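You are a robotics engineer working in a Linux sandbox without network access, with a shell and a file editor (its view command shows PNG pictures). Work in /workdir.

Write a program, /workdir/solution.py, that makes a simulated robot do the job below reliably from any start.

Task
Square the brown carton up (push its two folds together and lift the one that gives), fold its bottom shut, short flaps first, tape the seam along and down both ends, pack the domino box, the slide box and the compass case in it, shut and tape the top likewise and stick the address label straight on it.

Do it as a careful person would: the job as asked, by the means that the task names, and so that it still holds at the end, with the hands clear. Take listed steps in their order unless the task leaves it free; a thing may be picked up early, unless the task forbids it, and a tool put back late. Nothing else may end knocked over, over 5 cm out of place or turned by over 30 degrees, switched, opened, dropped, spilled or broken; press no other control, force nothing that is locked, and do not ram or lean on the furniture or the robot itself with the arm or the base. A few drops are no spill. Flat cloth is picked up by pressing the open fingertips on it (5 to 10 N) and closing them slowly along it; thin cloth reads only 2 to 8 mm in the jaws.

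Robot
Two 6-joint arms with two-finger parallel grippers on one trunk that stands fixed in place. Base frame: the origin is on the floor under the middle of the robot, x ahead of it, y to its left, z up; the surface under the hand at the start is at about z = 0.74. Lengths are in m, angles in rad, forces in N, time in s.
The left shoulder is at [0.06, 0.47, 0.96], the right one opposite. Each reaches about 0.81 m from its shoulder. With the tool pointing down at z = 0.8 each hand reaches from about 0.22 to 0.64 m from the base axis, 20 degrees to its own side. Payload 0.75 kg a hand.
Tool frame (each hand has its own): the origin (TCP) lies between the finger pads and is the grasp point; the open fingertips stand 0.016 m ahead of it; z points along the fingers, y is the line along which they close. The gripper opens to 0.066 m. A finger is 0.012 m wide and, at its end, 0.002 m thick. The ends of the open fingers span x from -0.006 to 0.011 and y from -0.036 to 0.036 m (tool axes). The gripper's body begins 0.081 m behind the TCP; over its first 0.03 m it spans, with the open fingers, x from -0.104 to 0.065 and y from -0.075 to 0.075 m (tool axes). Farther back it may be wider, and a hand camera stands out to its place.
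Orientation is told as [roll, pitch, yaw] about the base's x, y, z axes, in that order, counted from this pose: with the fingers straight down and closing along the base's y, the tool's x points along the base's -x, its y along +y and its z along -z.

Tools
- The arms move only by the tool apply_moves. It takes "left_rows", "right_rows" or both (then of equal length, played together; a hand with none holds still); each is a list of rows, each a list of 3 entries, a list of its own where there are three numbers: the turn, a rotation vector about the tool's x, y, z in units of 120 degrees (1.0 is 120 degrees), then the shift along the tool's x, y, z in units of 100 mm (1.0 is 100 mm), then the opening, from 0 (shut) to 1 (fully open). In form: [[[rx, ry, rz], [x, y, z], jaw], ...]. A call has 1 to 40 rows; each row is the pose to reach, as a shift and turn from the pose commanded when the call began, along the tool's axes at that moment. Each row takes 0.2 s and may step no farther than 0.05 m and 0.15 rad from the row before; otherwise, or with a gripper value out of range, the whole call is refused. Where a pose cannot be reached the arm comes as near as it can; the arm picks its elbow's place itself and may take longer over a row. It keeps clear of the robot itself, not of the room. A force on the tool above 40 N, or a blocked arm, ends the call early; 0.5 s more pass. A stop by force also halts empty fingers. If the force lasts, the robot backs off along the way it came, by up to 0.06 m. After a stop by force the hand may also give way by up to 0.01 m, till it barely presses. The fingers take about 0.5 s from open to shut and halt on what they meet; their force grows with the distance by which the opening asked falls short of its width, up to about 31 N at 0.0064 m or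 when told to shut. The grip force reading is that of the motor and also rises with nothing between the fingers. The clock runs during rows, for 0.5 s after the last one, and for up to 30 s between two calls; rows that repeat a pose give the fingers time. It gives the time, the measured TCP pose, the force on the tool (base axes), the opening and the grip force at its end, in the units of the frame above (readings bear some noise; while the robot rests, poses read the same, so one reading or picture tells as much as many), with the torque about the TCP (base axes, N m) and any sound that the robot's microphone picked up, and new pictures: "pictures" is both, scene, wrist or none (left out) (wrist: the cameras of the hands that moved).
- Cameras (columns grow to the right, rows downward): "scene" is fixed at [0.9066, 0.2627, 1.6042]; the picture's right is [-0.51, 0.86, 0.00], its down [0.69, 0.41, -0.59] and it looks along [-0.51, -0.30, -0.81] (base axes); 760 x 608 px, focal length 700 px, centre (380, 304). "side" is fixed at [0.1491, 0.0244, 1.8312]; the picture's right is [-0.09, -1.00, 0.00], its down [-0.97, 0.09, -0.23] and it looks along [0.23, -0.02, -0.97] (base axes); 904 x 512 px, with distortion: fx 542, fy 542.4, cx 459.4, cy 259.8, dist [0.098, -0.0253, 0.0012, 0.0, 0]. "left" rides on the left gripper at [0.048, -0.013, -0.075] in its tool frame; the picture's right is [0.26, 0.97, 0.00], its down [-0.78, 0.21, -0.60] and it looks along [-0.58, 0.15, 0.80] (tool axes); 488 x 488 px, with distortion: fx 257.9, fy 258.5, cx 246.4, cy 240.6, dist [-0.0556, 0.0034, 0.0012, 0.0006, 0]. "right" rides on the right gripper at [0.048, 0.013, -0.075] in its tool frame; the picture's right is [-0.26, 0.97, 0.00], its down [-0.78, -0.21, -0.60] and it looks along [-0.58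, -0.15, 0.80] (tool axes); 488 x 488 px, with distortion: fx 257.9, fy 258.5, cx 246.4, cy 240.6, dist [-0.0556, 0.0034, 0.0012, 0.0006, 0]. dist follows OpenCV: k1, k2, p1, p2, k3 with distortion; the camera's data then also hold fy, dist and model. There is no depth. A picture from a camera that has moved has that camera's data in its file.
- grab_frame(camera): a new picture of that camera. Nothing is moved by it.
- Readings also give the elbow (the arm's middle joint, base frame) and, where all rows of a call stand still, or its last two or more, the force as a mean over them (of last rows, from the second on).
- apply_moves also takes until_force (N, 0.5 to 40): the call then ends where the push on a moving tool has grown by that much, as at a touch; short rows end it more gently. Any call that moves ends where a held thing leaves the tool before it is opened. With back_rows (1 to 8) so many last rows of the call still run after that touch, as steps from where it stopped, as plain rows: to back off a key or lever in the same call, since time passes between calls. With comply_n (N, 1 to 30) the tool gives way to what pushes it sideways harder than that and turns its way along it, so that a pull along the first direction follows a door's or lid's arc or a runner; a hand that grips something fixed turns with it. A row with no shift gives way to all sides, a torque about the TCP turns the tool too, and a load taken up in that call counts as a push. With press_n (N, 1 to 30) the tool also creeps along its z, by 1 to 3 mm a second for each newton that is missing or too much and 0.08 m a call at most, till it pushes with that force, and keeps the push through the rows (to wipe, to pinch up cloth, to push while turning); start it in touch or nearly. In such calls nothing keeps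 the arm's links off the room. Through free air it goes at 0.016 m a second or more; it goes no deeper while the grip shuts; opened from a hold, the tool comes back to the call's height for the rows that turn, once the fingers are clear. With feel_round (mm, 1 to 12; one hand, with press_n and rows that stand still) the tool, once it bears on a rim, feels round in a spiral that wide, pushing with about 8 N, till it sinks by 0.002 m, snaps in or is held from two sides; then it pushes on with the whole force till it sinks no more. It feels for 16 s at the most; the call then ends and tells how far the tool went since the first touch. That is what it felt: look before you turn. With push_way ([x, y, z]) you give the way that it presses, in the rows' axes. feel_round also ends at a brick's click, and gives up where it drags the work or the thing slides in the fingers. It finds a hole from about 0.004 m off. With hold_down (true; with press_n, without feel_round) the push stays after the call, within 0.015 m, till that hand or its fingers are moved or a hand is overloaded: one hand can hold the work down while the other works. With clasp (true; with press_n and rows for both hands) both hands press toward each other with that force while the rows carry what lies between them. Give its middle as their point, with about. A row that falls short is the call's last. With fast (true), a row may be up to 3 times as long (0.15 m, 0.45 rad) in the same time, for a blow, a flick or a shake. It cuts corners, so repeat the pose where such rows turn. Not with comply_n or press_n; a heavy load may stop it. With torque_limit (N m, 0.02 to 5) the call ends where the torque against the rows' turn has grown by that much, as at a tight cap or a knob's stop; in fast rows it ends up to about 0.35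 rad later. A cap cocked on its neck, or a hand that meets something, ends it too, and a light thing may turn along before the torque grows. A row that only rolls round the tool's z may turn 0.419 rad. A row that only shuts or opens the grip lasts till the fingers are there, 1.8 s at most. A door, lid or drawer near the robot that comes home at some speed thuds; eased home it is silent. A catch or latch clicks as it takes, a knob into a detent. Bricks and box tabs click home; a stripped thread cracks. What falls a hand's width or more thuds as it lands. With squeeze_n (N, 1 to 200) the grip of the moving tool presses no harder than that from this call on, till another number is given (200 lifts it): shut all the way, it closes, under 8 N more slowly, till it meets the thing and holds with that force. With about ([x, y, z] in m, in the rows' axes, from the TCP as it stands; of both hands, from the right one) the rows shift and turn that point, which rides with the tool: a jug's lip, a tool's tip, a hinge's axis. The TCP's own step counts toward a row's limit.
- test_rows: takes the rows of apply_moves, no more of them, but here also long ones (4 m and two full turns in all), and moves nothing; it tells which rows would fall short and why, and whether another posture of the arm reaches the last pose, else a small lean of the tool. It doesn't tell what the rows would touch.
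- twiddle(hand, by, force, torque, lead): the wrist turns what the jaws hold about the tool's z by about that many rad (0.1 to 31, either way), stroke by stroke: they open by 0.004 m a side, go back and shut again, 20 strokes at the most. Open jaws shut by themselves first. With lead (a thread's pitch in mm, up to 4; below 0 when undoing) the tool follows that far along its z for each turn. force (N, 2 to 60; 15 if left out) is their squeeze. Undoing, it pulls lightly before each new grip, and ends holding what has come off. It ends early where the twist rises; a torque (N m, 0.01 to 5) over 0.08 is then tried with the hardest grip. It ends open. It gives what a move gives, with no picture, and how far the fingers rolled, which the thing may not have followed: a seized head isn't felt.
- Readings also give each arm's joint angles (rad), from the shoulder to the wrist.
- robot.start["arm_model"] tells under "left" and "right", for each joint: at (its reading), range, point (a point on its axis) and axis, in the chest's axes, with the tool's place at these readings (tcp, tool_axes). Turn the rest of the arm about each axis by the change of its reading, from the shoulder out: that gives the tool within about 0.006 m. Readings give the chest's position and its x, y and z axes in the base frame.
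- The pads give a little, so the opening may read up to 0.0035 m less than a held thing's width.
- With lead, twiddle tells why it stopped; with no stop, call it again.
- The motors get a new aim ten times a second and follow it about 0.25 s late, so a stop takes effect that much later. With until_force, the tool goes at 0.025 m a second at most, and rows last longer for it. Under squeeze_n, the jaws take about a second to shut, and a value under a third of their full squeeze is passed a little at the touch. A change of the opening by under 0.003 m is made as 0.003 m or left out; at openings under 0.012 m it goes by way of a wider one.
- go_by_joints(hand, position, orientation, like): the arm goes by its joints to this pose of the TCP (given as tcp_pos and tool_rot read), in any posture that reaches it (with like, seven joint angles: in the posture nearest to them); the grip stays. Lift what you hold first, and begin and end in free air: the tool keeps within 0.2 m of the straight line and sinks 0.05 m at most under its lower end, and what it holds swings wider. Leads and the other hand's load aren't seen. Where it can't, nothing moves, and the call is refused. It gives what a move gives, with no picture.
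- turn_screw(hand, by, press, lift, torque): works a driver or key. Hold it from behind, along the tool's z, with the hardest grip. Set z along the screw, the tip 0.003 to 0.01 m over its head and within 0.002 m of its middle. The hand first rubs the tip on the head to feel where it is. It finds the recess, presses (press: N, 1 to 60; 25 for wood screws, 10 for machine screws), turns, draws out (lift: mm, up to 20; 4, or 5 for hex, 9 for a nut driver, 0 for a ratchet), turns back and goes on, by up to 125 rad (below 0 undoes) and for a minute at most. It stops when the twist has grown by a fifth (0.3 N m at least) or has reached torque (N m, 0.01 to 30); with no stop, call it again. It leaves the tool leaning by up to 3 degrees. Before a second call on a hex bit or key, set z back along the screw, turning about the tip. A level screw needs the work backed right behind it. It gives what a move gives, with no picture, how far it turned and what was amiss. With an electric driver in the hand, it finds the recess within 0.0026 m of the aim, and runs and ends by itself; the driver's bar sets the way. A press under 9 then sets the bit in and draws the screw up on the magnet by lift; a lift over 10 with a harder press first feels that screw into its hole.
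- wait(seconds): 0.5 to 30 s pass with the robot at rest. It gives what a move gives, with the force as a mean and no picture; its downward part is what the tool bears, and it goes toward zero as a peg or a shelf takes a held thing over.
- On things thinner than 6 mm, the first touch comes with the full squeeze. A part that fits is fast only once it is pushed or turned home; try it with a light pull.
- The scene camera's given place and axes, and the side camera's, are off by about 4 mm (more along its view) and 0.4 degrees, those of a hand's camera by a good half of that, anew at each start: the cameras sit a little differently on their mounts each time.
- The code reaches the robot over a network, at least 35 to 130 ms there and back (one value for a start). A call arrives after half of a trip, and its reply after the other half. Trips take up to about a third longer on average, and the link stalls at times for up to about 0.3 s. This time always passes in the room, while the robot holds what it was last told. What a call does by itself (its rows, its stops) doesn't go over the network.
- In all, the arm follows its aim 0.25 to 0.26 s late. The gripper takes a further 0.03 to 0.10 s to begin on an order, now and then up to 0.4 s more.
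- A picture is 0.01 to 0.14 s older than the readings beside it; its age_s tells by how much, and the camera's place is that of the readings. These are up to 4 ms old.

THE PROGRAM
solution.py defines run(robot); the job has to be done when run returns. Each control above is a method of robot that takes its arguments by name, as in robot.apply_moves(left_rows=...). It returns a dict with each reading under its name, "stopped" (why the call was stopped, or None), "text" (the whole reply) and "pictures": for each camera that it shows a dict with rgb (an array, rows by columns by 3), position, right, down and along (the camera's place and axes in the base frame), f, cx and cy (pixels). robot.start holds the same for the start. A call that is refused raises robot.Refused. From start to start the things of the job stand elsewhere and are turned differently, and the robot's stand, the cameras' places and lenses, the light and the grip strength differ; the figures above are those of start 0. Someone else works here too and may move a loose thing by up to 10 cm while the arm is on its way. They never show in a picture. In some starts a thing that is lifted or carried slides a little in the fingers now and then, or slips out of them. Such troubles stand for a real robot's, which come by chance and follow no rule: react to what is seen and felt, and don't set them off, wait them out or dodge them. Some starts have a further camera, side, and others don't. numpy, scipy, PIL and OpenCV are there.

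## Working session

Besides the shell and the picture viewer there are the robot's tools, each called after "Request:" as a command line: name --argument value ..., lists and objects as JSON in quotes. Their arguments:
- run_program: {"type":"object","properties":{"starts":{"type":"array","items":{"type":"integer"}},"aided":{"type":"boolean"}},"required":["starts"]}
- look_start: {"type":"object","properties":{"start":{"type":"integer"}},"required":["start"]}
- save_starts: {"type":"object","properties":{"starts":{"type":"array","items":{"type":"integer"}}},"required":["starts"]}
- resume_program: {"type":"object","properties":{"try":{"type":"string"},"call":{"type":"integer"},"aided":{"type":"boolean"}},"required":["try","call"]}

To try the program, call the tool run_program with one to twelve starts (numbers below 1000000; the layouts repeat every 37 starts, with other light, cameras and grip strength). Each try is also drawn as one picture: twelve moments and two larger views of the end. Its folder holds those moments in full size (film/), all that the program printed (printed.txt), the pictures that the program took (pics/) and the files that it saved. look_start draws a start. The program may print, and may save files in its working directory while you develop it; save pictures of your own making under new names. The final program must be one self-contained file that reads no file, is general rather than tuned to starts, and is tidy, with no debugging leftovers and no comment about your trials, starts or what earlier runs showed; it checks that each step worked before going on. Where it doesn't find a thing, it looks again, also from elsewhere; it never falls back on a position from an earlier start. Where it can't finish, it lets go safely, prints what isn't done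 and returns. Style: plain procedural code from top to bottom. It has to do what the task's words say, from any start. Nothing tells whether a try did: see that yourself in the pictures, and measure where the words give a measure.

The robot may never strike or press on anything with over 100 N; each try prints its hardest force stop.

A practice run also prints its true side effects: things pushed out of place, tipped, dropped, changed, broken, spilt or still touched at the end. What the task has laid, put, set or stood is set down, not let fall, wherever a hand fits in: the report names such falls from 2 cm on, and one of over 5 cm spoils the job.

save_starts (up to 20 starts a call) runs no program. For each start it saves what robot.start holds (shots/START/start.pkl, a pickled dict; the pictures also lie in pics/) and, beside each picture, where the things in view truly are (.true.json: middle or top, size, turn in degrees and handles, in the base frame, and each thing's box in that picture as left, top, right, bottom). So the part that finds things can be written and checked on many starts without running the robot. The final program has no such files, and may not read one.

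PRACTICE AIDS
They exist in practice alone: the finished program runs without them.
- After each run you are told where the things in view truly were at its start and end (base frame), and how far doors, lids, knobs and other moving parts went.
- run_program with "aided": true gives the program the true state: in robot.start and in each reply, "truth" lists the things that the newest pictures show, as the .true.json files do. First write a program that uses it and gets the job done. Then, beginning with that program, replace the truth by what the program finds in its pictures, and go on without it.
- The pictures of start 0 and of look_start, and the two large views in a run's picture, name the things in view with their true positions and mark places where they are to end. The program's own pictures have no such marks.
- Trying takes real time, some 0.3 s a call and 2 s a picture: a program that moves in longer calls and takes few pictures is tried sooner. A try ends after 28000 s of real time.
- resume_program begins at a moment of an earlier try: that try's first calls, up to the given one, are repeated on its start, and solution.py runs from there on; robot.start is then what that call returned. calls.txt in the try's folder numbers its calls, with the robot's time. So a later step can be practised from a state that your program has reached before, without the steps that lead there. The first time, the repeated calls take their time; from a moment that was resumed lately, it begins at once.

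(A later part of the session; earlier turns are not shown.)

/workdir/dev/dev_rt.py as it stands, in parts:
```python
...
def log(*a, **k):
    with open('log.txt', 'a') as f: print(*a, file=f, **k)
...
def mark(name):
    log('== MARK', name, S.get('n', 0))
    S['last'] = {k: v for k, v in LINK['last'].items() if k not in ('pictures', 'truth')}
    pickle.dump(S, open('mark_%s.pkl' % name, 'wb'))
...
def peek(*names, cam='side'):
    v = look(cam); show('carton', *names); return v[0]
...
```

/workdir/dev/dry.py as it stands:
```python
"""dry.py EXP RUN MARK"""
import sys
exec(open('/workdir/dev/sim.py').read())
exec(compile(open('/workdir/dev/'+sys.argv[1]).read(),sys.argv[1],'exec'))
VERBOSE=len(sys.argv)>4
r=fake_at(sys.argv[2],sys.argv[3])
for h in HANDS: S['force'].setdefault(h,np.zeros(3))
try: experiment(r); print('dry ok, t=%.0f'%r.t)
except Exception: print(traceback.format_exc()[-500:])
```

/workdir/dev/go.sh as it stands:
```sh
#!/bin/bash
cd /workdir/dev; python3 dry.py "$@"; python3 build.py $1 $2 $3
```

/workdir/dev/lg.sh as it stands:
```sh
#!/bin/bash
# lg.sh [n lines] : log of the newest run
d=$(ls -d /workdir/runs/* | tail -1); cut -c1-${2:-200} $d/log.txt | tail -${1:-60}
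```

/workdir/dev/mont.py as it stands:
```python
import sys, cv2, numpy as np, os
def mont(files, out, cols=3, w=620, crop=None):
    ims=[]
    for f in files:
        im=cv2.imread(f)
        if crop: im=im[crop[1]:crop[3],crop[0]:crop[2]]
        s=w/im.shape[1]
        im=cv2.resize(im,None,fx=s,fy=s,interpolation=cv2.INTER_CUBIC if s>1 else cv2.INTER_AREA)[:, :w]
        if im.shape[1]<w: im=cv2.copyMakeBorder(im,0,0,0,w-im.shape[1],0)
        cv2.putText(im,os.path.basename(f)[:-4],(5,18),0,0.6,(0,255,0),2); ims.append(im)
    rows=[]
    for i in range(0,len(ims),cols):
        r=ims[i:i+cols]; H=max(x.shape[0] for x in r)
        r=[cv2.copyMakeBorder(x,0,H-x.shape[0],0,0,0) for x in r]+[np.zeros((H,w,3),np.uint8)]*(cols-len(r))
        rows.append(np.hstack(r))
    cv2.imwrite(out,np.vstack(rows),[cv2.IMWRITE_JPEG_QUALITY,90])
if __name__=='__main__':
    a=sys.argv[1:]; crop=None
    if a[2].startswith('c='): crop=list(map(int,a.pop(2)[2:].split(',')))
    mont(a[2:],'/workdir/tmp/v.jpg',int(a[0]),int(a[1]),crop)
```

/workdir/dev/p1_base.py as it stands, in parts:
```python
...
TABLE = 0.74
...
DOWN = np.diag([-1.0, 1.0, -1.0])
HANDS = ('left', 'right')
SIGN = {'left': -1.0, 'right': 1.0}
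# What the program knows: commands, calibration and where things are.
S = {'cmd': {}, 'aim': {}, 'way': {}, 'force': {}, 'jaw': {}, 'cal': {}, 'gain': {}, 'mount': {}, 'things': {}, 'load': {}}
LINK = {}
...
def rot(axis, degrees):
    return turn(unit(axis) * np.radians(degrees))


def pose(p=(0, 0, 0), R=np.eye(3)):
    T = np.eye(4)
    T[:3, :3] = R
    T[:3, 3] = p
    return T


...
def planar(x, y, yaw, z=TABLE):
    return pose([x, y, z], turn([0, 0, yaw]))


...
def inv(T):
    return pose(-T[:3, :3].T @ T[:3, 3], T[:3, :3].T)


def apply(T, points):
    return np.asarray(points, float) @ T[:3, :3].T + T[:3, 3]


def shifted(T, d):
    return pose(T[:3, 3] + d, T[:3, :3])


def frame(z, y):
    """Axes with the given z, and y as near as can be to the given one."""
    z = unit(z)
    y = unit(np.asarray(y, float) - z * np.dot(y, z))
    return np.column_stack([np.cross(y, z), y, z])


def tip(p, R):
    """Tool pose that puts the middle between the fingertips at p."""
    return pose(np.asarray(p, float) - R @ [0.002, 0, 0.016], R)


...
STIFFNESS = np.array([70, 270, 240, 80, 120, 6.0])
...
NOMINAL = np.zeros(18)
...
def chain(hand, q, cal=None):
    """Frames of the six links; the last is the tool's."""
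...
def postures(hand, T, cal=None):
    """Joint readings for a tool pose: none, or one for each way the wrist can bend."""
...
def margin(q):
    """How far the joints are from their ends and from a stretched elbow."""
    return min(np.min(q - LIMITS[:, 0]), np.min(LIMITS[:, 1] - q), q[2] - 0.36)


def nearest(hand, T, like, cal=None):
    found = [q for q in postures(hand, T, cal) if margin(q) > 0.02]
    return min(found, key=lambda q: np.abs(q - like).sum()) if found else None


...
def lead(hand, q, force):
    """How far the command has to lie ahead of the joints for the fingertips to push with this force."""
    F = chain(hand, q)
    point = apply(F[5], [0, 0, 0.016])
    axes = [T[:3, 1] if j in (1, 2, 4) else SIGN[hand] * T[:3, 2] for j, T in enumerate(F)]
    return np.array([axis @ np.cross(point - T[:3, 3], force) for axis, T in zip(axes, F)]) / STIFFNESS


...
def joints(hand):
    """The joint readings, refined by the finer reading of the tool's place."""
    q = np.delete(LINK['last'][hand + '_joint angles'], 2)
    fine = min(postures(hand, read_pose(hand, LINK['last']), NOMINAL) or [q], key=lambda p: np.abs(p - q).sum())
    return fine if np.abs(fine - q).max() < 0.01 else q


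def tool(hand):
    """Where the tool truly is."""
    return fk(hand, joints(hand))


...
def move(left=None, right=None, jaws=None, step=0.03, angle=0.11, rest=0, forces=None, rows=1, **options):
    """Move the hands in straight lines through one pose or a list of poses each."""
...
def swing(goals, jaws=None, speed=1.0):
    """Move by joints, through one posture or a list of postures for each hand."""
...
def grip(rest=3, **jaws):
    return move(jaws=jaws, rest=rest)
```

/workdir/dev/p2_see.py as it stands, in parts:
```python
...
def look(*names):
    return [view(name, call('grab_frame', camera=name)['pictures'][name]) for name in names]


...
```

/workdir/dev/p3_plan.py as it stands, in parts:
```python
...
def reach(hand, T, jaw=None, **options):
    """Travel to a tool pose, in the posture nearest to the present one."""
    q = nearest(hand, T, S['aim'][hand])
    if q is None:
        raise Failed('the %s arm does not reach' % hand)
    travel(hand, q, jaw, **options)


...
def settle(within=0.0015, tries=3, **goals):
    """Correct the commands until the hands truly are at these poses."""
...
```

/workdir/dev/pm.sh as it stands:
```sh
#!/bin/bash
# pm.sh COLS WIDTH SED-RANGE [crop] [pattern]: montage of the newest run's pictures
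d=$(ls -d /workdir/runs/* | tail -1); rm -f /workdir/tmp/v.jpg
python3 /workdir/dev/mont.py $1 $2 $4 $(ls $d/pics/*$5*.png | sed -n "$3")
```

View /workdir/runs/018_start9/pics/124_scene.png

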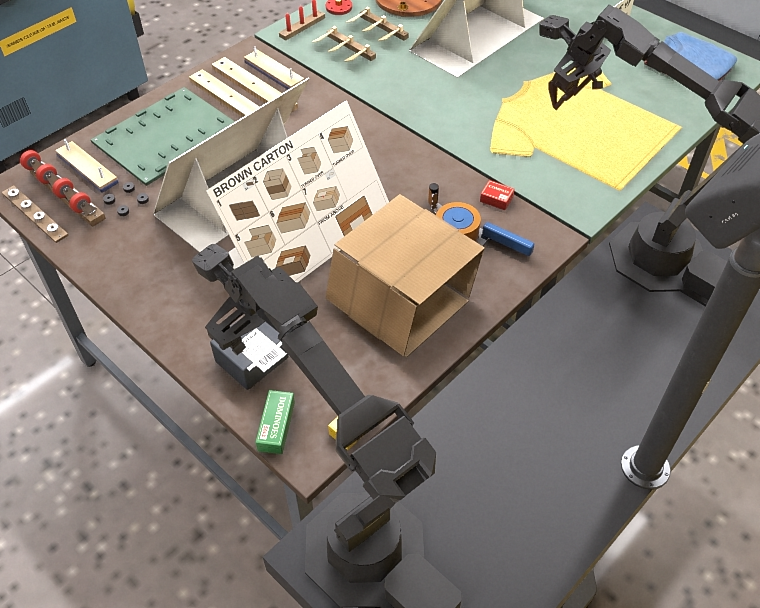

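View /workdir/runs/018_start9/pics/123_side.png

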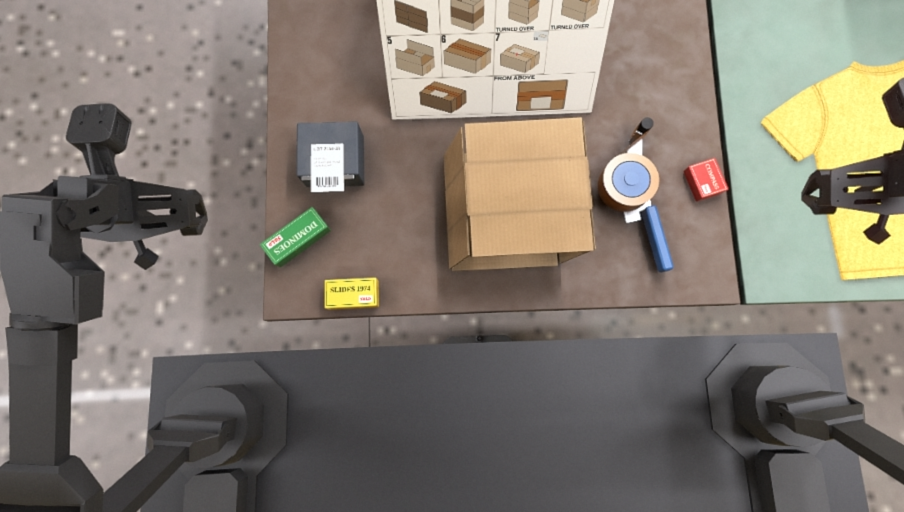

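```bash
cd /workdir/dev; cat > t8.py <<'EOF'
exec(open('/workdir/dev/off.py').read())
S['cal']={h:NOMINAL for h in HANDS}
def grip_pose(lean,flip,x=-0.062):
    a=np.radians(lean); R=frame([np.sin(a),0,-np.cos(a)],[0,-1 if flip else 1,0]); return pose([x,-0.017,0],R)
ROLLER=np.array([0.141,-0.05,0])
def gun_at(p,t,lean):
    a=np.radians(lean); x=-Z*np.cos(a)-t*np.sin(a); z=np.cross(x,-t*np.cos(a)+Z*np.sin(a)); R=np.column_stack([x,np.cross(z,x),z]); return pose(p-R@ROLLER,R)
def score(G,c,yaw,L1,top):
    t=rot(Z,yaw)@X; c=np.r_[c,top]
    W=[(-0.125,-0.04,L1),(-0.125,0.012,L1),(-0.06,0.012,(3*L1+58)/4),(0,0.012,(L1+58)/2),(0.06,0.012,(L1+58*3)/4),(0.125,0.012,58),(0.125,-0.04,58),(0.125,-0.04,38)]
    Ts=[gun_at(c+s*t+z*Z,t,l)@G for s,z,l in W]
    best=-1
    for k in (0,1):
        P=[postures('right',T) for T in Ts]
        if any(not p for p in P): return -1
        Q=np.array([p[k] for p in P])
        if np.abs(np.diff(Q,axis=0)).max()>1.5: continue
        best=max(best,min(min(margin(q) for q in Q),np.abs(Q[:,4]).min()-0.15))
    return best
for lean in (35,50):
 for flip in (0,1):
  G=grip_pose(lean,flip)
  for L1 in (0,20):
    print('lean',lean,'flip',flip,'L1',L1,' (cols y=-0.15..0.1; x=0.37 | 0.42)')
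    for yaw in (120,135,150,165,180,200,220):
        r=[[min(score(G,(x,y),yaw,L1,top) for top in (0.843,0.915)) for y in (-0.15,-0.1,-0.05,0,0.05,0.1)] for x in (0.37,0.42)]
        if np.max(r)>0: print('  ',yaw,' | '.join(' '.join('%2d'%np.degrees(v) if v>0 else ' .' for v in row) for row in r))
EOF
python3 t8.py; ls /workdir/runs/00[4-9]*/pics | head -50 | tr '\n' ' '; ls /workdir/tmp
```

```text
lean 35 flip 0 L1 0  (cols y=-0.15..0.1; x=0.37 | 0.42)
lean 35 flip 0 L1 20  (cols y=-0.15..0.1; x=0.37 | 0.42)
   120 15  .  .  .  .  . | 10  .  .  .  .  .
   135  .  2  7  .  .  . |  .  .  4  .  .  .
   150  .  .  .  .  4  . |  .  .  .  .  .  .
   200  .  .  .  .  .  . |  2  8  .  .  .  .
   220 13 10  .  .  .  . |  .  .  .  .  .  .
lean 35 flip 1 L1 0  (cols y=-0.15..0.1; x=0.37 | 0.42)
   120  0  .  .  .  .  . |  3  .  .  .  .  .
   135  8 10  5  .  .  . |  7  9 10  .  .  .
   150  .  .  8 10  9  . |  .  . 11 13 14  .
   165  .  .  1  5  5  . |  .  .  .  .  .  .
lean 35 flip 1 L1 20  (cols y=-0.15..0.1; x=0.37 | 0.42)
   120 15  .  .  .  .  . | 10  .  .  .  .  .
   135  .  2  7  .  .  . |  .  .  4  .  .  .
   150  .  .  .  0  4  . |  .  2  2  3  7  .
   165  .  .  .  2  6 11 |  .  .  .  .  7  .
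   200  .  .  .  .  .  . |  2  8  .  .  .  .
   220  .  9  .  .  .  . |  .  .  .  .  .  .
lean 50 flip 0 L1 0  (cols y=-0.15..0.1; x=0.37 | 0.42)
lean 50 flip 0 L1 20  (cols y=-0.15..0.1; x=0.37 | 0.42)
   135  9  3  .  .  .  . |  6  9  .  .  .  .
   150  .  .  2  2  .  . |  .  .  .  1  .  .
   220  7  5  .  .  .  . |  .  .  .  .  .  .
lean 50 flip 1 L1 0  (cols y=-0.15..0.1; x=0.37 | 0.42)
   135 27  3  .  .  .  . | 27  9  .  .  .  .
   150 28 29 26  2  .  . | 27 30 19  .  .  .
   165 20 22 12  .  .  . |  8  .  .  .  .  .
   180  6  .  .  .  .  . |  .  .  .  .  .  .
lean 50 flip 1 L1 20  (cols y=-0.15..0.1; x=0.37 | 0.42)
   135 18  3  .  .  .  . | 18  9  .  .  .  .
   150 15 17 20  2  .  . | 18 19 22 11  .  .
   165 17 18 21 24 19  . | 16 18 21 21  .  .
   180  7  9 11 14  .  . |  .  6  8  .  .  .
   220  .  5  .  .  .  . |  .  .  .  .  .  .
/workdir/runs/004_start0/pics: 000_left.json 000_left.png 000_right.json 000_right.png 000_scene.json 000_scene.png 000_side.json 000_side.png 001_left.json 001_left.png 001_right.json 001_right.png 002_left.json 002_left.png 002_right.json 002_right.png 003_left.json 003_left.png 003_right.json 003_right.png 005_left.json 005_left.png 005_right.json 005_right.png 006_left.json 006_left.png 006_right.json 006_right.png 008_side.json 008_side.png  /workdir/runs/005_start0/pics: 000_left.json 000_left.png 000_right.json 000_right.png 000_scene.json 000_scene.png 000_side.json 000_side.png 002_right.json 002_right.png 003_right.json 003_right.png 005_right.json 005_right.png 006_right.json 006_right.png 006_scene.json a.png
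b.png
m0.jpg
m1.jpg
m2.jpg
m3.jpg
s0.jpg
```

```bash
cd /workdir/dev; cat > x5.py <<'EOF'
ROLLER=np.array([0.141,-0.05,0])
def gun_at(p,t,lean):
    a=np.radians(lean); x=-Z*np.cos(a)-t*np.sin(a); z=np.cross(x,-t*np.cos(a)+Z*np.sin(a)); R=np.column_stack([x,np.cross(z,x),z]); return pose(p-R@ROLLER,R)
def gunlog(G):
    t=LINK.get('truth',{}).get('blue tape gun')
    if t:
        off=np.array([-0.004,0.0015,0]); T=tool('right')@inv(G)
        log('     gun in nominal grip: centre',np.round(apply(inv(T),t['centre']+off)*1000),'handle',np.round(apply(inv(T),t['handles'][0]+off)*1000),'roller(kin)',np.round(apply(T,ROLLER),3),'torque',LINK['last']['right_ft_torque'])
    for n,t in LINK.get('truth',{}).items():
        if 'tape' in n and 'gun' not in n: log('    ',t)
def experiment(robot):
    del S['things']['unknown']
    gun=planar(0.450,-0.3025,np.radians(10),0.769)
    G=pose([-0.058,-0.017,-0.008],DOWN)
    reach('right',shifted(gun@G,0.1*Z),1); look('right')
    move(right=gun@G,step=0.015); settle(right=gun@G); look('right'); grip(right=0,rest=6); peek('gun'); gunlog(G)
    move(right=shifted(gun@G,0.1*Z),step=0.01,forces={'right':3.4*Z}); peek('gun'); gunlog(G); look('right','scene')
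    t=-X; p=np.array([0.5,-0.08,TABLE+0.0105+0.0125])
    S['things']['low']=([pose([0.5,0,TABLE])],[np.array([0.3,0.7,0.2])])
    move(right=shifted(gun@G,0.26*Z+0.1*Y))
    q=nearest('right',gun_at(p+0.04*Z,t,10)@G,S['aim']['right']); log(np.degrees(S['aim']['right']),np.degrees(q))
    swing({'right':q},speed=0.5); del S['things']['low']
    peek('gun'); gunlog(G); look('right','scene')
    R=frame([0,-0.4,-1],[1,0,0])
    reach('left',tip([0.45,0.12,0.80],R),0); move(left=tip([0.45,0.12,0.75],R),step=0.01); move(forces={'left':-10*Z})
    look('left'); move(jaws={'left':0}); mark('gun')
EOF
./go.sh x5.py 009 cal
```

```text
dry ok, t=28
resume 009_start9 call 54
```

Request:
resume_program --try "009_start9" --call 54 --aided true

```text
start 9: the program ran to its end; ended at 122 s after 20 calls; force stops 0; side effects: lot carton left is still touched; lot gun is still touched; lot gun does not stay where it was left; picture: runs/019_start9/film.png
truly, at the start (base frame, m): brown carton middle [0.45, 0.067, 0.742], turned -90.0 degrees; domino box middle [0.402, 0.382, 0.758], turned 126.0 degrees; brown carton inside top [0.408, 0.067, 0.818], turned -90.0 degrees; slide box middle [0.284, 0.271, 0.758], turned -89.0 degrees; compass case middle [0.492, -0.448, 0.755], turned -164.0 degrees; address label middle [0.526, 0.308, 0.815], turned -90.0 degrees; brown carton back bottom flap middle [0.364, -0.082, 0.751], turned to 0.0 degrees (shut 90.0, open 0.0); label feeder middle [0.561, 0.307, 0.777], turned -90.0 degrees; brown carton back wall middle [0.45, -0.082, 0.751], turned to 178.0 degrees (shut 90.0, open 0.0); brown carton front bottom flap middle [0.364, 0.067, 0.742], turned to 0.0 degrees (shut 90.0, open 0.0); brown carton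 back top flap middle [0.536, -0.082, 0.751], turned to 0.0 degrees (shut 90.0, open 0.0); brown carton left bottom flap middle [0.368, 0.103, 0.748], turned to 0.0 degrees (shut 90.0, open 0.0); blue tape gun middle [0.454, -0.304, 0.769], turned 10.0 degrees; brown carton left wall middle [0.45, 0.103, 0.748], turned to 2.0 degrees (shut 90.0, open 0.0); brown carton front top flap middle [0.536, 0.067, 0.742], turned to 0.0 degrees (shut 90.0, open 0.0); brown carton left top flap middle [0.532, 0.103, 0.748], turned to 0.0 degrees (shut 90.0, open 0.0)
truly, at the end (base frame, m): brown carton middle [0.45, 0.067, 0.742], turned -90.0 degrees; domino box middle [0.402, 0.382, 0.758], turned 126.0 degrees; brown carton inside top [0.408, 0.067, 0.818], turned -90.0 degrees; slide box middle [0.284, 0.271, 0.758], turned -89.0 degrees; compass case middle [0.492, -0.448, 0.755], turned -164.0 degrees; address label middle [0.526, 0.308, 0.815], turned -90.0 degrees; brown carton left wall middle [0.45, 0.102, 0.748], turned to 2.0 degrees (shut 90.0, open 0.0); brown carton left top flap middle [0.533, 0.102, 0.748], turned to 0.0 degrees (shut 90.0, open 0.0); brown carton left bottom flap middle [0.368, 0.102, 0.748], turned to 0.0 degrees (shut 90.0, open 0.0); blue tape gun middle [0.527, -0.046, 0.948], turned 76.0 degrees; brown carton front top flap middle [0.536, 0.067, 0.742], turned to 0.0 degrees (shut 90.0, open 0.0); brown carton front bottom flap middle [0.364, 0.067, 0.742], turned to 0.0 degrees (shut 90.0, open 0.0); brown carton back wall middle [0.45, -0.083, 0.751], turned to 178.0 degrees (shut 90.0, open 0.0); label feeder middle [0.561, 0.307, 0.777], turned -90.0 degrees; brown carton back top flap middle [0.536, -0.083, 0.751], turned to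 0.0 degrees (shut 90.0, open 0.0); brown carton back bottom flap middle [0.364, -0.083, 0.751], turned to 0.0 degrees (shut 90.0, open 0.0)
truly, parts that move: brown carton back bottom flap turns from 90 (shut) to 0 (open) degrees: 0 at the start, 0 to 0 on the way, 0 at the end; brown carton back wall turns from 90 (shut) to 0 (open) degrees: 178 at the start, 178 to 178 on the way, 178 at the end; brown carton front bottom flap turns from 90 (shut) to 0 (open) degrees: 0 at the start, 0 to 0 on the way, 0 at the end; brown carton back top flap turns from 90 (shut) to 0 (open) degrees: 0 at the start, 0 to 0 on the way, 0 at the end; brown carton left bottom flap turns from 90 (shut) to 0 (open) degrees: 0 at the start, 0 to 0 on the way, 0 at the end; brown carton left wall turns from 90 (shut) to 0 (open) degrees: 2 at the start, 2 to 2 on the way, 2 at the end; brown carton front top flap turns from 90 (shut) to 0 (open) degrees: 0 at the start, 0 to 0 on the way, 0 at the end; brown carton left top flap turns from 90 (shut) to 0 (open) degrees: 0 at the start, 0 to 0 on the way, 0 at the end
```

```bash
cd /workdir/dev; ./lg.sh 40 230 | grep -v '   C '; d=$(ls -d /workdir/runs/* | tail -1); ls $d/pics/*.png | xargs -n1 basename | tr '\n' ' '; ./pm.sh 3 560 '1,$p' "" "[te]"
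```

```text
#55 t=97 | l [0.343 0.427 1.155] e[-1 2 6] r[ 0.1 -1. 0.3] F[0 0 0] w65.9 | r [ 0.394 -0.329 0.861] e[-2 0 0] r[-0.1 0. -0.1] F[0 0 2] w65.9
#57 t=99 | r [ 0.394 -0.329 0.76 ] e[-1 0 -1] r[ 0. -0.1 0. ] F[1 0 1] w65.9
#59 t=101 | r [ 0.394 -0.329 0.759] e[-2 0 -2] r[-0. 0.2 -0.3] F[1 0 7] w21.7
     T blue tape gun [0.454, -0.302, 0.769] yaw 9.0 tilt 0 [0.74, 0.798]
     gun in nominal grip: centre [2. 2. 2.] handle [-92. -13.   2.] roller(kin) [ 0.596 -0.329  0.766] torque [-0.13, 0.17, -0.02]
#61 t=104 | r [ 0.396 -0.329 0.86 ] e[ 0 1 -1] r[-0.2 0.2 0. ] F[-1 0 -6] w21.7
     T blue tape gun [0.454, -0.299, 0.836] yaw 10.0 tilt 30 [0.731, 0.941]
     gun in nominal grip: centre [  1.   4. -31.] handle [-80. -14.  16.] roller(kin) [ 0.597 -0.327  0.867] torque [-0.07, 0.02, 0.04]
#65 t=106 | r [ 0.395 -0.231 1.019] e[-1 -2 -2] r[-0.2 0.4 0.1] F[-4 -2 -6] w21.7
[35.014  10.9567 82.9951  1.0185 85.7644 25.632 ] [ 24.0106  37.0304  84.6302 104.3235  69.7574  46.0832]
#66 t=114 | r [ 0.497 -0.073 1.005] e[-1 -1 0] r[-0.4 0.4 0.2] F[ 0 0 -3] w21.7
     T blue tape gun [0.527, -0.045, 0.95] yaw 76.0 tilt 121 [0.795, 1.106]
     gun in nominal grip: centre [  0.  -0. -38.] handle [-78. -17.  14.] roller(kin) [ 0.497 -0.082  0.803] torque [-0.17, 0.12, 0.12]
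#70 t=118 | l [0.45 0.125 0.814] e[ 0 1 -1] r[ 0.1 0. -0.3] F[-3 2 0] w0.0
#71 t=120 | l [0.451 0.125 0.767] e[1 1 2] r[ 0.1 -0.1 0.1] F[-1 2 6] w0.0
#72 t=121 | l [0.451 0.125 0.767] e[1 1 1] r[ 0.1 -0.1 -0. ] F[ 0 0 17] w0.0
#74 t=122 | l [0.451 0.125 0.767] e[1 1 1] r[ 0.1 -0.1 -0. ] F[-1 2 17] w0.0
== MARK gun 74
071_right.png 074_right.png 076_side.png 078_side.png 079_right.png 080_scene.png 084_side.png 085_right.png 086_scene.png 091_left.png 
```

View /workdir/tmp/v.jpg

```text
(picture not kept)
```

```bash
cd /workdir/dev; python3 - <<'EOF'
s=open('p1_base.py').read()
s=s.replace("""'things': {}, 'load': {}}""","""'things': {}, 'load': {},
     'point': {}, 'weight': {}}""")
s=s.replace('''    """How far the command has to lie ahead of the joints for the fingertips to push with this force."""
    F = chain(hand, q)
    point = apply(F[5], [0, 0, 0.016])
    axes = [T[:3, 1] if j in (1, 2, 4) else SIGN[hand] * T[:3, 2] for j, T in enumerate(F)]
    return np.array([axis @ np.cross(point - T[:3, 3], force) for axis, T in zip(axes, F)]) / STIFFNESS
''','''    """How far the command has to lie ahead of the joints to bear the load and to push with this force."""
    F = chain(hand, q)
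    middle, weight = S['weight'].get(hand, (np.zeros(3), 0))
    points = apply(F[5], [S['point'].get(hand, [0, 0, 0.016]), middle])
    axes = [T[:3, 1] if j in (1, 2, 4) else SIGN[hand] * T[:3, 2] for j, T in enumerate(F)]
    return np.array([axis @ np.cross(points - T[:3, 3], [force, weight * Z]).sum(0) for axis, T in zip(axes, F)]) / STIFFNESS
''')
open('p1_base.py','w').write(s)
s=open('x5.py').read()
s=s[:s.index('def experiment')]+'''def experiment(robot):
    G=inv(pose([0,0,-0.038],rot(Y,33.7)))@pose([-0.058,-0.017,-0.008],DOWN)
    S['point']['right']=apply(inv(G),ROLLER); S['weight']['right']=(apply(inv(G),[0.02,0,0]),3.4)
    t=-X; p=np.array([0.52,-0.08,TABLE+0.0105+0.0125]); L=0
    def at(s,z=0,L=L): return gun_at(p+s*t+z*Z,t,L)@G
    def see(*c):
        look(*c); gunlog(G); log('   q',np.round(np.degrees(joints('right'))),'dq',np.round(np.degrees(joints('right')-S['aim']['right']),1))
    move(right=at(0,0.04),forces={'right':0*Z},angle=0.05); see('side')
    move(right=at(0,0.0),step=0.008); see('side')
    move(forces={'right':-5*Z},rows=3); see('side','scene')
    for s in (0.03,0.08,0.15):
        move(right=at(s),step=0.008); see('side','scene')
    mark('laid')
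    for L in (-20,-35,-45,-52):
        move(right=at(0.15,0,L),angle=0.04); see('scene')
    move(right=at(0.15,0.04,-45),step=0.006,forces={'right':0*Z}); see('side','scene')
'''
open('x6.py','w').write(s)
EOF
./go.sh x6.py 019 gun v | grep -v '^#'
```

```text
   q [ 25.  43.  50.  56.  67. 101.] dq [ 0.1  0.3 -0.7  0.2  0.  -0.3]
   q [25. 44. 56. 59. 63. 95.] dq [ 0.1  0.3  0.1  0.4 -0.2 -0.6]
   q [25. 45. 56. 58. 63. 94.] dq [ 0.1  0.9  0.5 -0.3 -0.2 -1.9]
   q [26. 37. 68. 61. 60. 89.] dq [ 0.1 -0.6  0.5 -0.1 -0.2 -1.9]
   q [29. 28. 83. 65. 54. 84.] dq [ 0.1 -0.6  0.5 -0.1 -0.2 -1.9]
   q [ 34.  18. 100.  70.  48.  78.] dq [ 0.1 -0.6  0.5 -0.1 -0.2 -1.9]
   q [27. 38. 74. 65. 67. 98.] dq [-0.1  0.8 -0.4 -0.4 -0.  -3.6]
   q [ 24.  56.  49.  65.  81. 113.] dq [-0.1  0.8 -0.4 -0.2 -0.1 -4.7]
Traceback (most recent call last):
  File "/workdir/dev/dry.py", line 8, in <module>
    try: experiment(r); print('dry ok, t=%.0f'%r.t)
         ~~~~~~~~~~^^^
  File "x6.py", line 25, in experiment
    move(right=at(0.15,0,L),angle=0.04); see('scene')
    ~~~~^^^^^^^^^^^^^^^^^^^^^^^^^^^^^^^
  File "/workdir/dev/p1_base.py", line 296, in move
    raise Failed('the %s arm does not reach' % hand)
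Failed: the right arm does not reach

resume 019_start9 call 74
```

```bash
cd /workdir/dev; sed -i 's/p=np.array(\[0.52,-0.08/p=np.array([0.49,-0.14/; s/for L in (-20,-35,-45,-52)/for L in (-25,-40,-50)/' x6.py; ./go.sh x6.py 019 gun v | grep -v '^#' | tail -5
```

```text
   q [ 18.  50.  65.  66.  84. 106.] dq [-0.1  0.8 -0.4 -0.2 -0.1 -5.1]
   q [ 17.  63.  49.  68.  91. 117.] dq [-0.1  0.8 -0.5 -0.2 -0.1 -5.6]
   q [ 18.  51.  57.  67.  89. 122.] dq [ 0.1 -1.1  0.2  0.3  0.   1.5]
dry ok, t=20
resume 019_start9 call 74
```

Request:
resume_program --try "019_start9" --call 74 --aided true

```text
start 9: the program ran to its end; ended at 143 s after 25 calls; force stops 0; side effects: lot carton left is still touched; lot gun is still touched; picture: runs/020_start9/film.png
truly, at the start (base frame, m): brown carton middle [0.45, 0.067, 0.742], turned -90.0 degrees; domino box middle [0.402, 0.382, 0.758], turned 126.0 degrees; brown carton inside top [0.408, 0.067, 0.818], turned -90.0 degrees; slide box middle [0.284, 0.271, 0.758], turned -89.0 degrees; compass case middle [0.492, -0.448, 0.755], turned -164.0 degrees; address label middle [0.526, 0.308, 0.815], turned -90.0 degrees; brown carton back bottom flap middle [0.364, -0.082, 0.751], turned to 0.0 degrees (shut 90.0, open 0.0); label feeder middle [0.561, 0.307, 0.777], turned -90.0 degrees; brown carton back wall middle [0.45, -0.082, 0.751], turned to 178.0 degrees (shut 90.0, open 0.0); brown carton front bottom flap middle [0.364, 0.067, 0.742], turned to 0.0 degrees (shut 90.0, open 0.0); brown carton back top flap middle [0.536, -0.082, 0.751], turned to 0.0 degrees (shut 90.0, open 0.0); brown carton left bottom flap middle [0.368, 0.103, 0.748], turned to 0.0 degrees (shut 90.0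, open 0.0); blue tape gun middle [0.454, -0.304, 0.769], turned 10.0 degrees; brown carton left wall middle [0.45, 0.103, 0.748], turned to 2.0 degrees (shut 90.0, open 0.0); brown carton front top flap middle [0.536, 0.067, 0.742], turned to 0.0 degrees (shut 90.0, open 0.0); brown carton left top flap middle [0.532, 0.103, 0.748], turned to 0.0 degrees (shut 90.0, open 0.0)
truly, at the end (base frame, m): brown carton middle [0.45, 0.067, 0.742], turned -90.0 degrees; domino box middle [0.402, 0.382, 0.758], turned 126.0 degrees; brown carton inside top [0.408, 0.067, 0.818], turned -90.0 degrees; slide box middle [0.284, 0.271, 0.758], turned -89.0 degrees; compass case middle [0.492, -0.448, 0.755], turned -164.0 degrees; address label middle [0.526, 0.308, 0.815], turned -90.0 degrees; brown carton left wall middle [0.45, 0.102, 0.748], turned to 2.0 degrees (shut 90.0, open 0.0); brown carton left top flap middle [0.533, 0.102, 0.748], turned to 0.0 degrees (shut 90.0, open 0.0); blue tape gun middle [0.478, -0.145, 0.865], turned -175.0 degrees; brown carton left bottom flap middle [0.368, 0.102, 0.748], turned to 0.0 degrees (shut 90.0, open 0.0); brown carton front top flap middle [0.537, 0.067, 0.742], turned to 0.0 degrees (shut 90.0, open 0.0); brown carton front bottom flap middle [0.364, 0.067, 0.742], turned to 0.0 degrees (shut 90.0, open 0.0); brown carton back top flap middle [0.536, -0.083, 0.751], turned to 0.0 degrees (shut 90.0, open 0.0); brown carton back wall middle [0.45, -0.083, 0.751], turned to 178.0 degrees (shut 90.0, open 0.0); label feeder middle [0.561, 0.307, 0.777], turned -90.0 degrees; brown carton back bottom flap middle [0.364, -0.083, 0.751], turned to 0.5 degrees (shut 90.0, open 0.0)
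truly, parts that move: brown carton back bottom flap turns from 90 (shut) to 0 (open) degrees: 0 at the start, 0 to 0.5 on the way, 0.5 at the end; brown carton back wall turns from 90 (shut) to 0 (open) degrees: 178 at the start, 178 to 178 on the way, 178 at the end; brown carton front bottom flap turns from 90 (shut) to 0 (open) degrees: 0 at the start, 0 to 0 on the way, 0 at the end; brown carton back top flap turns from 90 (shut) to 0 (open) degrees: 0 at the start, 0 to 0 on the way, 0 at the end; brown carton left bottom flap turns from 90 (shut) to 0 (open) degrees: 0 at the start, 0 to 0 on the way, 0 at the end; brown carton left wall turns from 90 (shut) to 0 (open) degrees: 2 at the start, 2 to 2 on the way, 2 at the end; brown carton front top flap turns from 90 (shut) to 0 (open) degrees: 0 at the start, 0 to 0 on the way, 0 at the end; brown carton left top flap turns from 90 (shut) to 0 (open) degrees: 0 at the start, 0 to 0 on the way, 0 at the end
```

```bash
cd /workdir/dev; ./lg.sh 60 230 | grep -v '   C ' | sed 's/gun in nominal grip//'; ./pm.sh 4 330 '1,$p' c=340,150,540,350 scene
```

```text
#75 t=125 | l [0.451 0.125 0.767] e[1 1 1] r[ 0.1 -0.1 -0. ] F[-2 2 17] w0.0 | r [ 0.523 -0.133 1.002] e[ 0 0 -7] r[-0.2 0.3 0.1] F[-3 -1 -5] w21.7
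     : centre [-2. -0.  1.] handle [-96. -17.  -1.] roller(kin) [ 0.489 -0.141  0.796] torque [0.1, 0.07, -0.05]
   q [20. 31. 73. 60. 66. 90.] dq [-0.   0.4  0.5  0.1 -0.2 -0.6]
#77 t=126 | r [ 0.522 -0.134 0.969] e[-1 -1 0] r[-0.5 -0.3 0.3] F[ 0 0 -2] w21.7
     : centre [-2.  0.  1.] handle [-96. -17.  -1.] roller(kin) [ 0.49  -0.143  0.763] torque [0.03, 0.14, 0.14]
   q [20. 33. 76. 62. 63. 84.] dq [-0.  -0.2 -0.  -0.6  0.2  0. ]
#79 t=128 | r [ 0.523 -0.134 0.968] e[ 0 -1 -1] r[ 0.2 -0.2 -0.2] F[2 0 6] w21.7
     : centre [-3. -1.  2.] handle [-97. -17.  -2.] roller(kin) [ 0.491 -0.14   0.762] torque [-0.06, 0.25, 0.06]
   q [20. 33. 77. 63. 63. 84.] dq [-0.1 -0.1  0.3  0.3 -0.2 -0.5]
#82 t=129 | r [ 0.494 -0.134 0.969] e[ 1 -1 0] r[-0.3 -1.1 0.3] F[6 1 1] w21.7
     : centre [-3. -1.  2.] handle [-96. -17.  -1.] roller(kin) [ 0.465 -0.142  0.763] torque [-0.02, 0.22, 0.13]
   q [21. 28. 85. 64. 60. 80.] dq [-0.1 -0.1 -0.1 -0.3 -0.2 -0.9]
#85 t=131 | r [ 0.445 -0.135 0.969] e[ 2 -2 0] r[-0.3 -1.3 0.4] F[5 2 1] w21.7
     : centre [-2. -0.  1.] handle [-95. -17.  -1.] roller(kin) [ 0.416 -0.143  0.763] torque [0.02, 0.17, 0.07]
   q [23. 20. 98. 67. 56. 75.] dq [-0.2 -0.1 -0.  -0.4 -0.2 -1.1]
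#88 t=134 | r [ 0.375 -0.133 0.969] e[ 2 -1 0] r[-0.1 -0.9 0.4] F[4 1 1] w21.7
     : centre [-2. -1.  2.] handle [-96. -18.  -1.] roller(kin) [ 0.345 -0.141  0.762] torque [0.04, 0.18, 0.1]
   q [ 28.  10. 114.  73.  51.  71.] dq [-0.2  0.1 -0.2 -0.1 -0.1 -0.9]
== MARK laid 90
#91 t=137 | r [ 0.455 -0.133 0.934] e[-2 0 -2] r[ 0. -1.8 1.1] F[-4 -2 0] w21.7
     : centre [-2. -3.  2.] handle [-96. -16.  -2.] roller(kin) [ 0.343 -0.143  0.757] torque [-0.01, 0.51, -0.06]
   q [21. 33. 86. 65. 72. 95.] dq [ 0.1 -0.3  0.6 -0.3 -0.4 -2.2]
#93 t=139 | r [ 0.496 -0.132 0.899] e[-1 0 0] r[ 0.6 -2.9 1.5] F[-5 -1 2] w21.7
     : centre [-1. -3.  2.] handle [-95. -16.  -2.] roller(kin) [ 0.346 -0.142  0.755] torque [-0.17, 0.46, -0.11]
   q [ 18.  49.  65.  66.  84. 108.] dq [ 0.2 -0.3  0.2 -0.6 -0.2 -3.1]
#95 t=140 | r [ 0.523 -0.129 0.89 ] e[ 4 3 20] r[ 2.9 -3.7 0.4] F[-4 -1 15] w21.9
     : centre [-2. -5.  6.] handle [-96. -16.  -4.] roller(kin) [ 0.351 -0.132  0.771] torque [-0.1, 0.62, -0.07]
   q [ 17.  60.  49.  69.  91. 120.] dq [ 0.  -1.6 -0.2  1.4 -0.1 -2.9]
#97 t=143 | r [ 0.509 -0.133 0.92 ] e[ 0 0 -6] r[-0.5 0.3 0.2] F[ 8 2 -6] w21.7
     : centre [-2. -3.  3.] handle [-96. -17.  -1.] roller(kin) [ 0.339 -0.142  0.798] torque [0.13, -0.15, 0.08]
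   q [ 18.  52.  56.  66.  89. 121.] dq [ 0.1  0.7 -0.4 -0.4  0.1  0.2]
```

View /workdir/tmp/v.jpg

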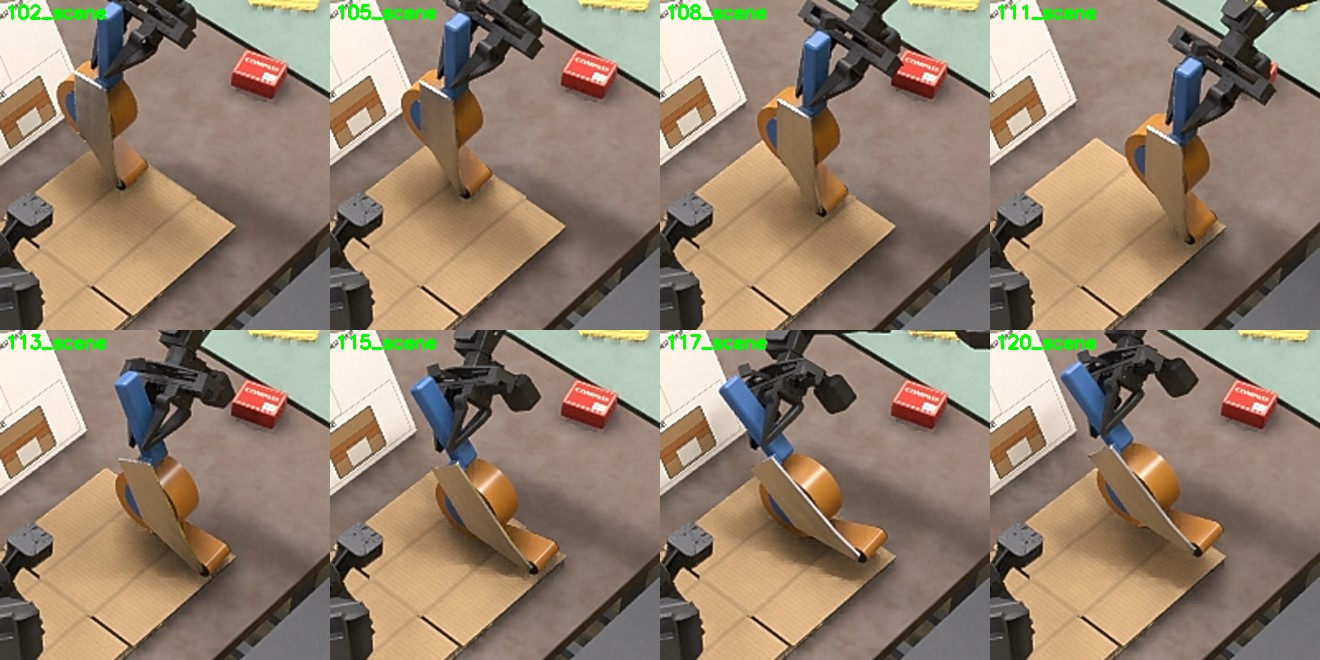

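```bash
cd /workdir/dev; python3 - <<'EOF'
import cv2,glob,numpy as np
fs=sorted(glob.glob('/workdir/runs/005_start0/pics/*right.png'))+sorted(glob.glob('/workdir/runs/004_start0/pics/*right.png'))
print([f[-22:] for f in fs])
exec(open('mont.py').read().split("if __name__")[0])
mont(fs,'/workdir/tmp/v.jpg',4,330)
EOF
```

```text
['rt0/pics/000_right.png', 'rt0/pics/002_right.png', 'rt0/pics/003_right.png', 'rt0/pics/005_right.png', 'rt0/pics/006_right.png', 'rt0/pics/007_right.png', 'rt0/pics/008_right.png', 'rt0/pics/000_right.png', 'rt0/pics/001_right.png', 'rt0/pics/002_right.png', 'rt0/pics/003_right.png', 'rt0/pics/005_right.png', 'rt0/pics/006_right.png']
```

View /workdir/tmp/v.jpg

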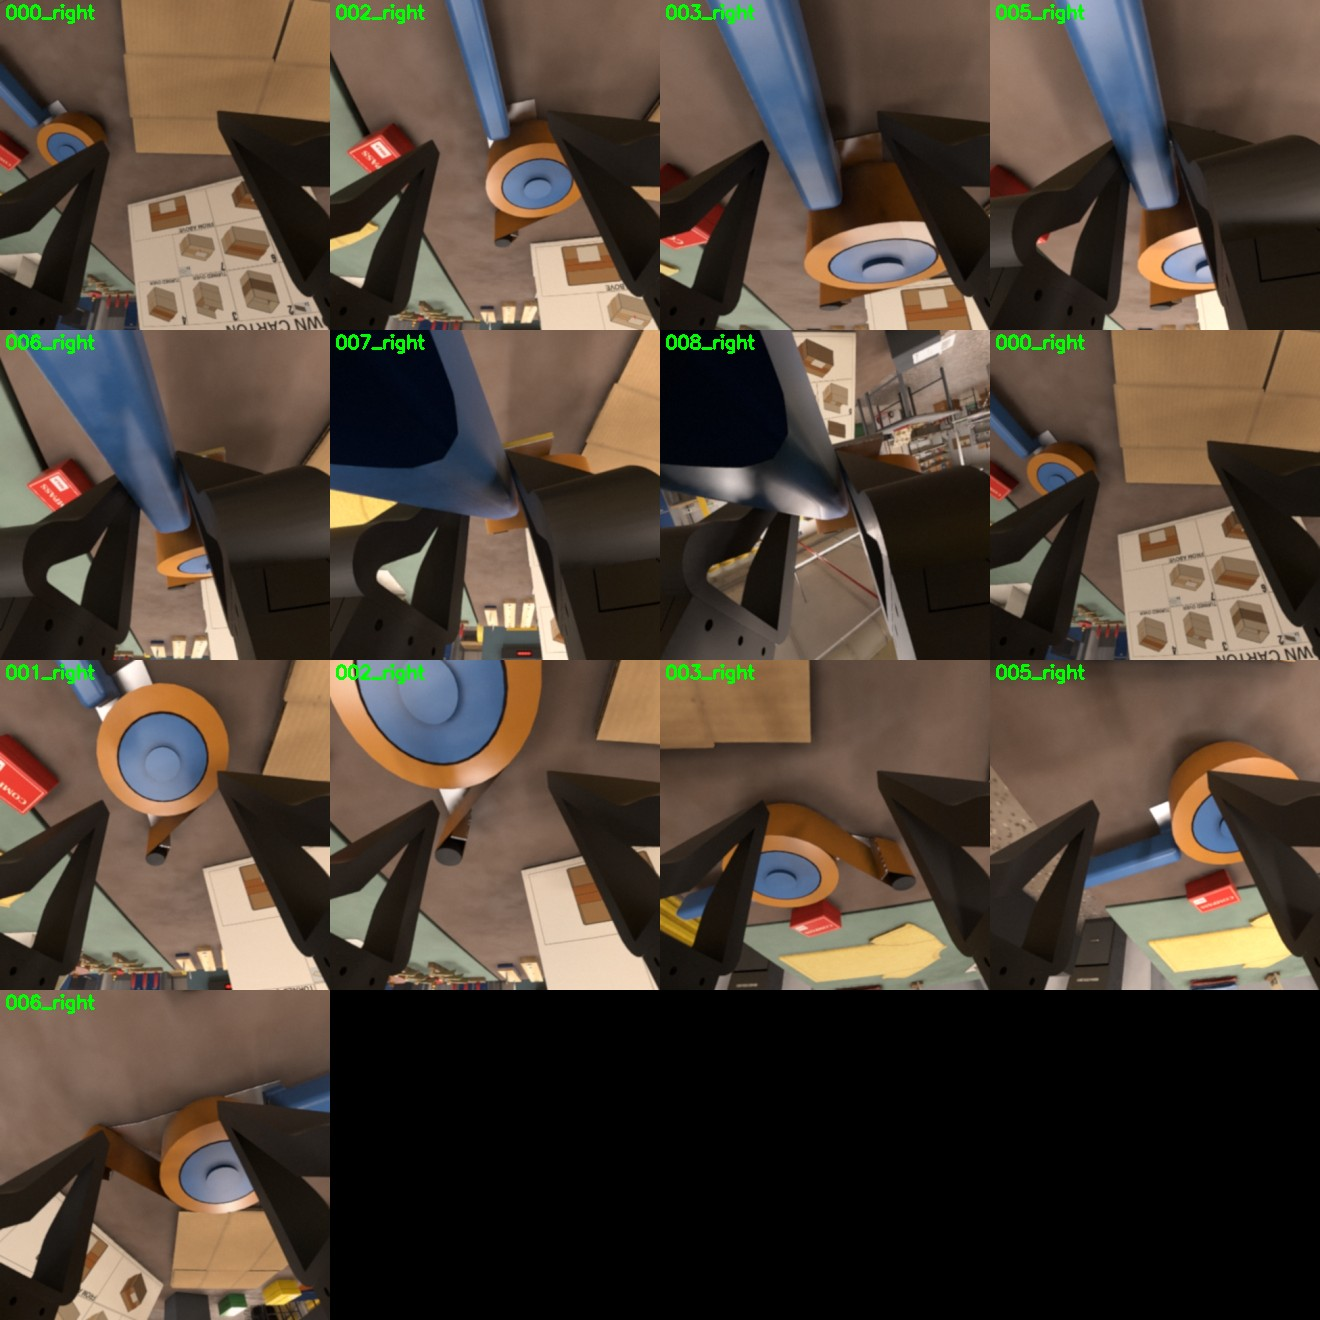

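```bash
cd /workdir/dev; python3 - <<'EOF'
s=open('x6.py').read()
s=s[:s.index("    move(right=at(0,0.04)")].replace("L=0","L=25").replace("[0.49,-0.14","[0.52,-0.11")+'''    move(right=at(0,0.04),forces={'right':0*Z},angle=0.05)
    move(right=at(0,0.0),step=0.008); see('side')
    move(right=at(0,-0.004),forces={'right':-8*Z},rows=4); see('scene')
    for s in (0.03,0.08,0.13):
        move(right=at(s,-0.004),step=0.008); see('scene')
    mark('laid')
    move(right=at(0.16,0.03,25),step=0.006,forces={'right':0*Z}); see('scene')
    for L in (0,-25,-40):
        move(right=at(0.16,0.03,L),angle=0.05); see('scene')
    move(right=at(0.18,0.05,-40),step=0.006); see('scene')
'''
open('x6.py','w').write(s)
EOF
./go.sh x6.py 019 gun | tail -5
```

```text
dry ok, t=21
resume 019_start9 call 74
```

Request:
resume_program --try "019_start9" --call 74 --aided true

```text
start 9: the program ran to its end; ended at 144 s after 21 calls; force stops 0; side effects: lot carton left is still touched; lot gun is still touched; picture: runs/021_start9/film.png
truly, at the start (base frame, m): brown carton middle [0.45, 0.067, 0.742], turned -90.0 degrees; domino box middle [0.402, 0.382, 0.758], turned 126.0 degrees; brown carton inside top [0.408, 0.067, 0.818], turned -90.0 degrees; slide box middle [0.284, 0.271, 0.758], turned -89.0 degrees; compass case middle [0.492, -0.448, 0.755], turned -164.0 degrees; address label middle [0.526, 0.308, 0.815], turned -90.0 degrees; brown carton back bottom flap middle [0.364, -0.082, 0.751], turned to 0.0 degrees (shut 90.0, open 0.0); label feeder middle [0.561, 0.307, 0.777], turned -90.0 degrees; brown carton back wall middle [0.45, -0.082, 0.751], turned to 178.0 degrees (shut 90.0, open 0.0); brown carton front bottom flap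 middle [0.364, 0.067, 0.742], turned to 0.0 degrees (shut 90.0, open 0.0); brown carton back top flap middle [0.536, -0.082, 0.751], turned to 0.0 degrees (shut 90.0, open 0.0); brown carton left bottom flap middle [0.368, 0.103, 0.748], turned to 0.0 degrees (shut 90.0, open 0.0); blue tape gun middle [0.454, -0.304, 0.769], turned 10.0 degrees; brown carton left wall middle [0.45, 0.103, 0.748], turned to 2.0 degrees (shut 90.0, open 0.0); brown carton front top flap middle [0.536, 0.067, 0.742], turned to 0.0 degrees (shut 90.0, open 0.0); brown carton left top flap middle [0.532, 0.103, 0.748], turned to 0.0 degrees (shut 90.0, open 0.0)
truly, at the end (base frame, m): brown carton middle [0.45, 0.067, 0.742], turned -90.0 degrees; domino box middle [0.402, 0.382, 0.758], turned 126.0 degrees; brown carton inside top [0.408, 0.067, 0.818], turned -90.0 degrees; slide box middle [0.284, 0.271, 0.758], turned -89.0 degrees; compass case middle [0.492, -0.448, 0.755], turned -164.0 degrees; address label middle [0.526, 0.308, 0.815], turned -90.0 degrees; brown carton left wall middle [0.45, 0.102, 0.748], turned to 2.0 degrees (shut 90.0, open 0.0); brown carton left top flap middle [0.533, 0.102, 0.748], turned to 0.0 degrees (shut 90.0, open 0.0); blue tape gun middle [0.474, -0.114, 0.884], turned -177.0 degrees; brown carton left bottom flap middle [0.368, 0.102, 0.748], turned to 0.0 degrees (shut 90.0, open 0.0); brown carton front top flap middle [0.537, 0.067, 0.742], turned to 0.0 degrees (shut 90.0, open 0.0); brown carton front bottom flap middle [0.364, 0.067, 0.742], turned to 0.0 degrees (shut 90.0, open 0.0); brown carton back top flap middle [0.536, -0.083, 0.751], turned to 0.5 degrees (shut 90.0, open 0.0); brown carton back wall middle [0.45, -0.083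, 0.751], turned to 178.0 degrees (shut 90.0, open 0.0); label feeder middle [0.561, 0.307, 0.777], turned -90.0 degrees; brown carton back bottom flap middle [0.364, -0.083, 0.751], turned to 0.4 degrees (shut 90.0, open 0.0)
truly, parts that move: brown carton back bottom flap turns from 90 (shut) to 0 (open) degrees: 0 at the start, 0 to 0.4 on the way, 0.4 at the end; brown carton back wall turns from 90 (shut) to 0 (open) degrees: 178 at the start, 178 to 178 on the way, 178 at the end; brown carton front bottom flap turns from 90 (shut) to 0 (open) degrees: 0 at the start, 0 to 0 on the way, 0 at the end; brown carton back top flap turns from 90 (shut) to 0 (open) degrees: 0 at the start, 0 to 0.5 on the way, 0.5 at the end; brown carton left bottom flap turns from 90 (shut) to 0 (open) degrees: 0 at the start, 0 to 0 on the way, 0 at the end; brown carton left wall turns from 90 (shut) to 0 (open) degrees: 2 at the start, 2 to 2 on the way, 2 at the end; brown carton front top flap turns from 90 (shut) to 0 (open) degrees: 0 at the start, 0 to 0 on the way, 0 at the end; brown carton left top flap turns from 90 (shut) to 0 (open) degrees: 0 at the start, 0 to 0 on the way, 0 at the end
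```

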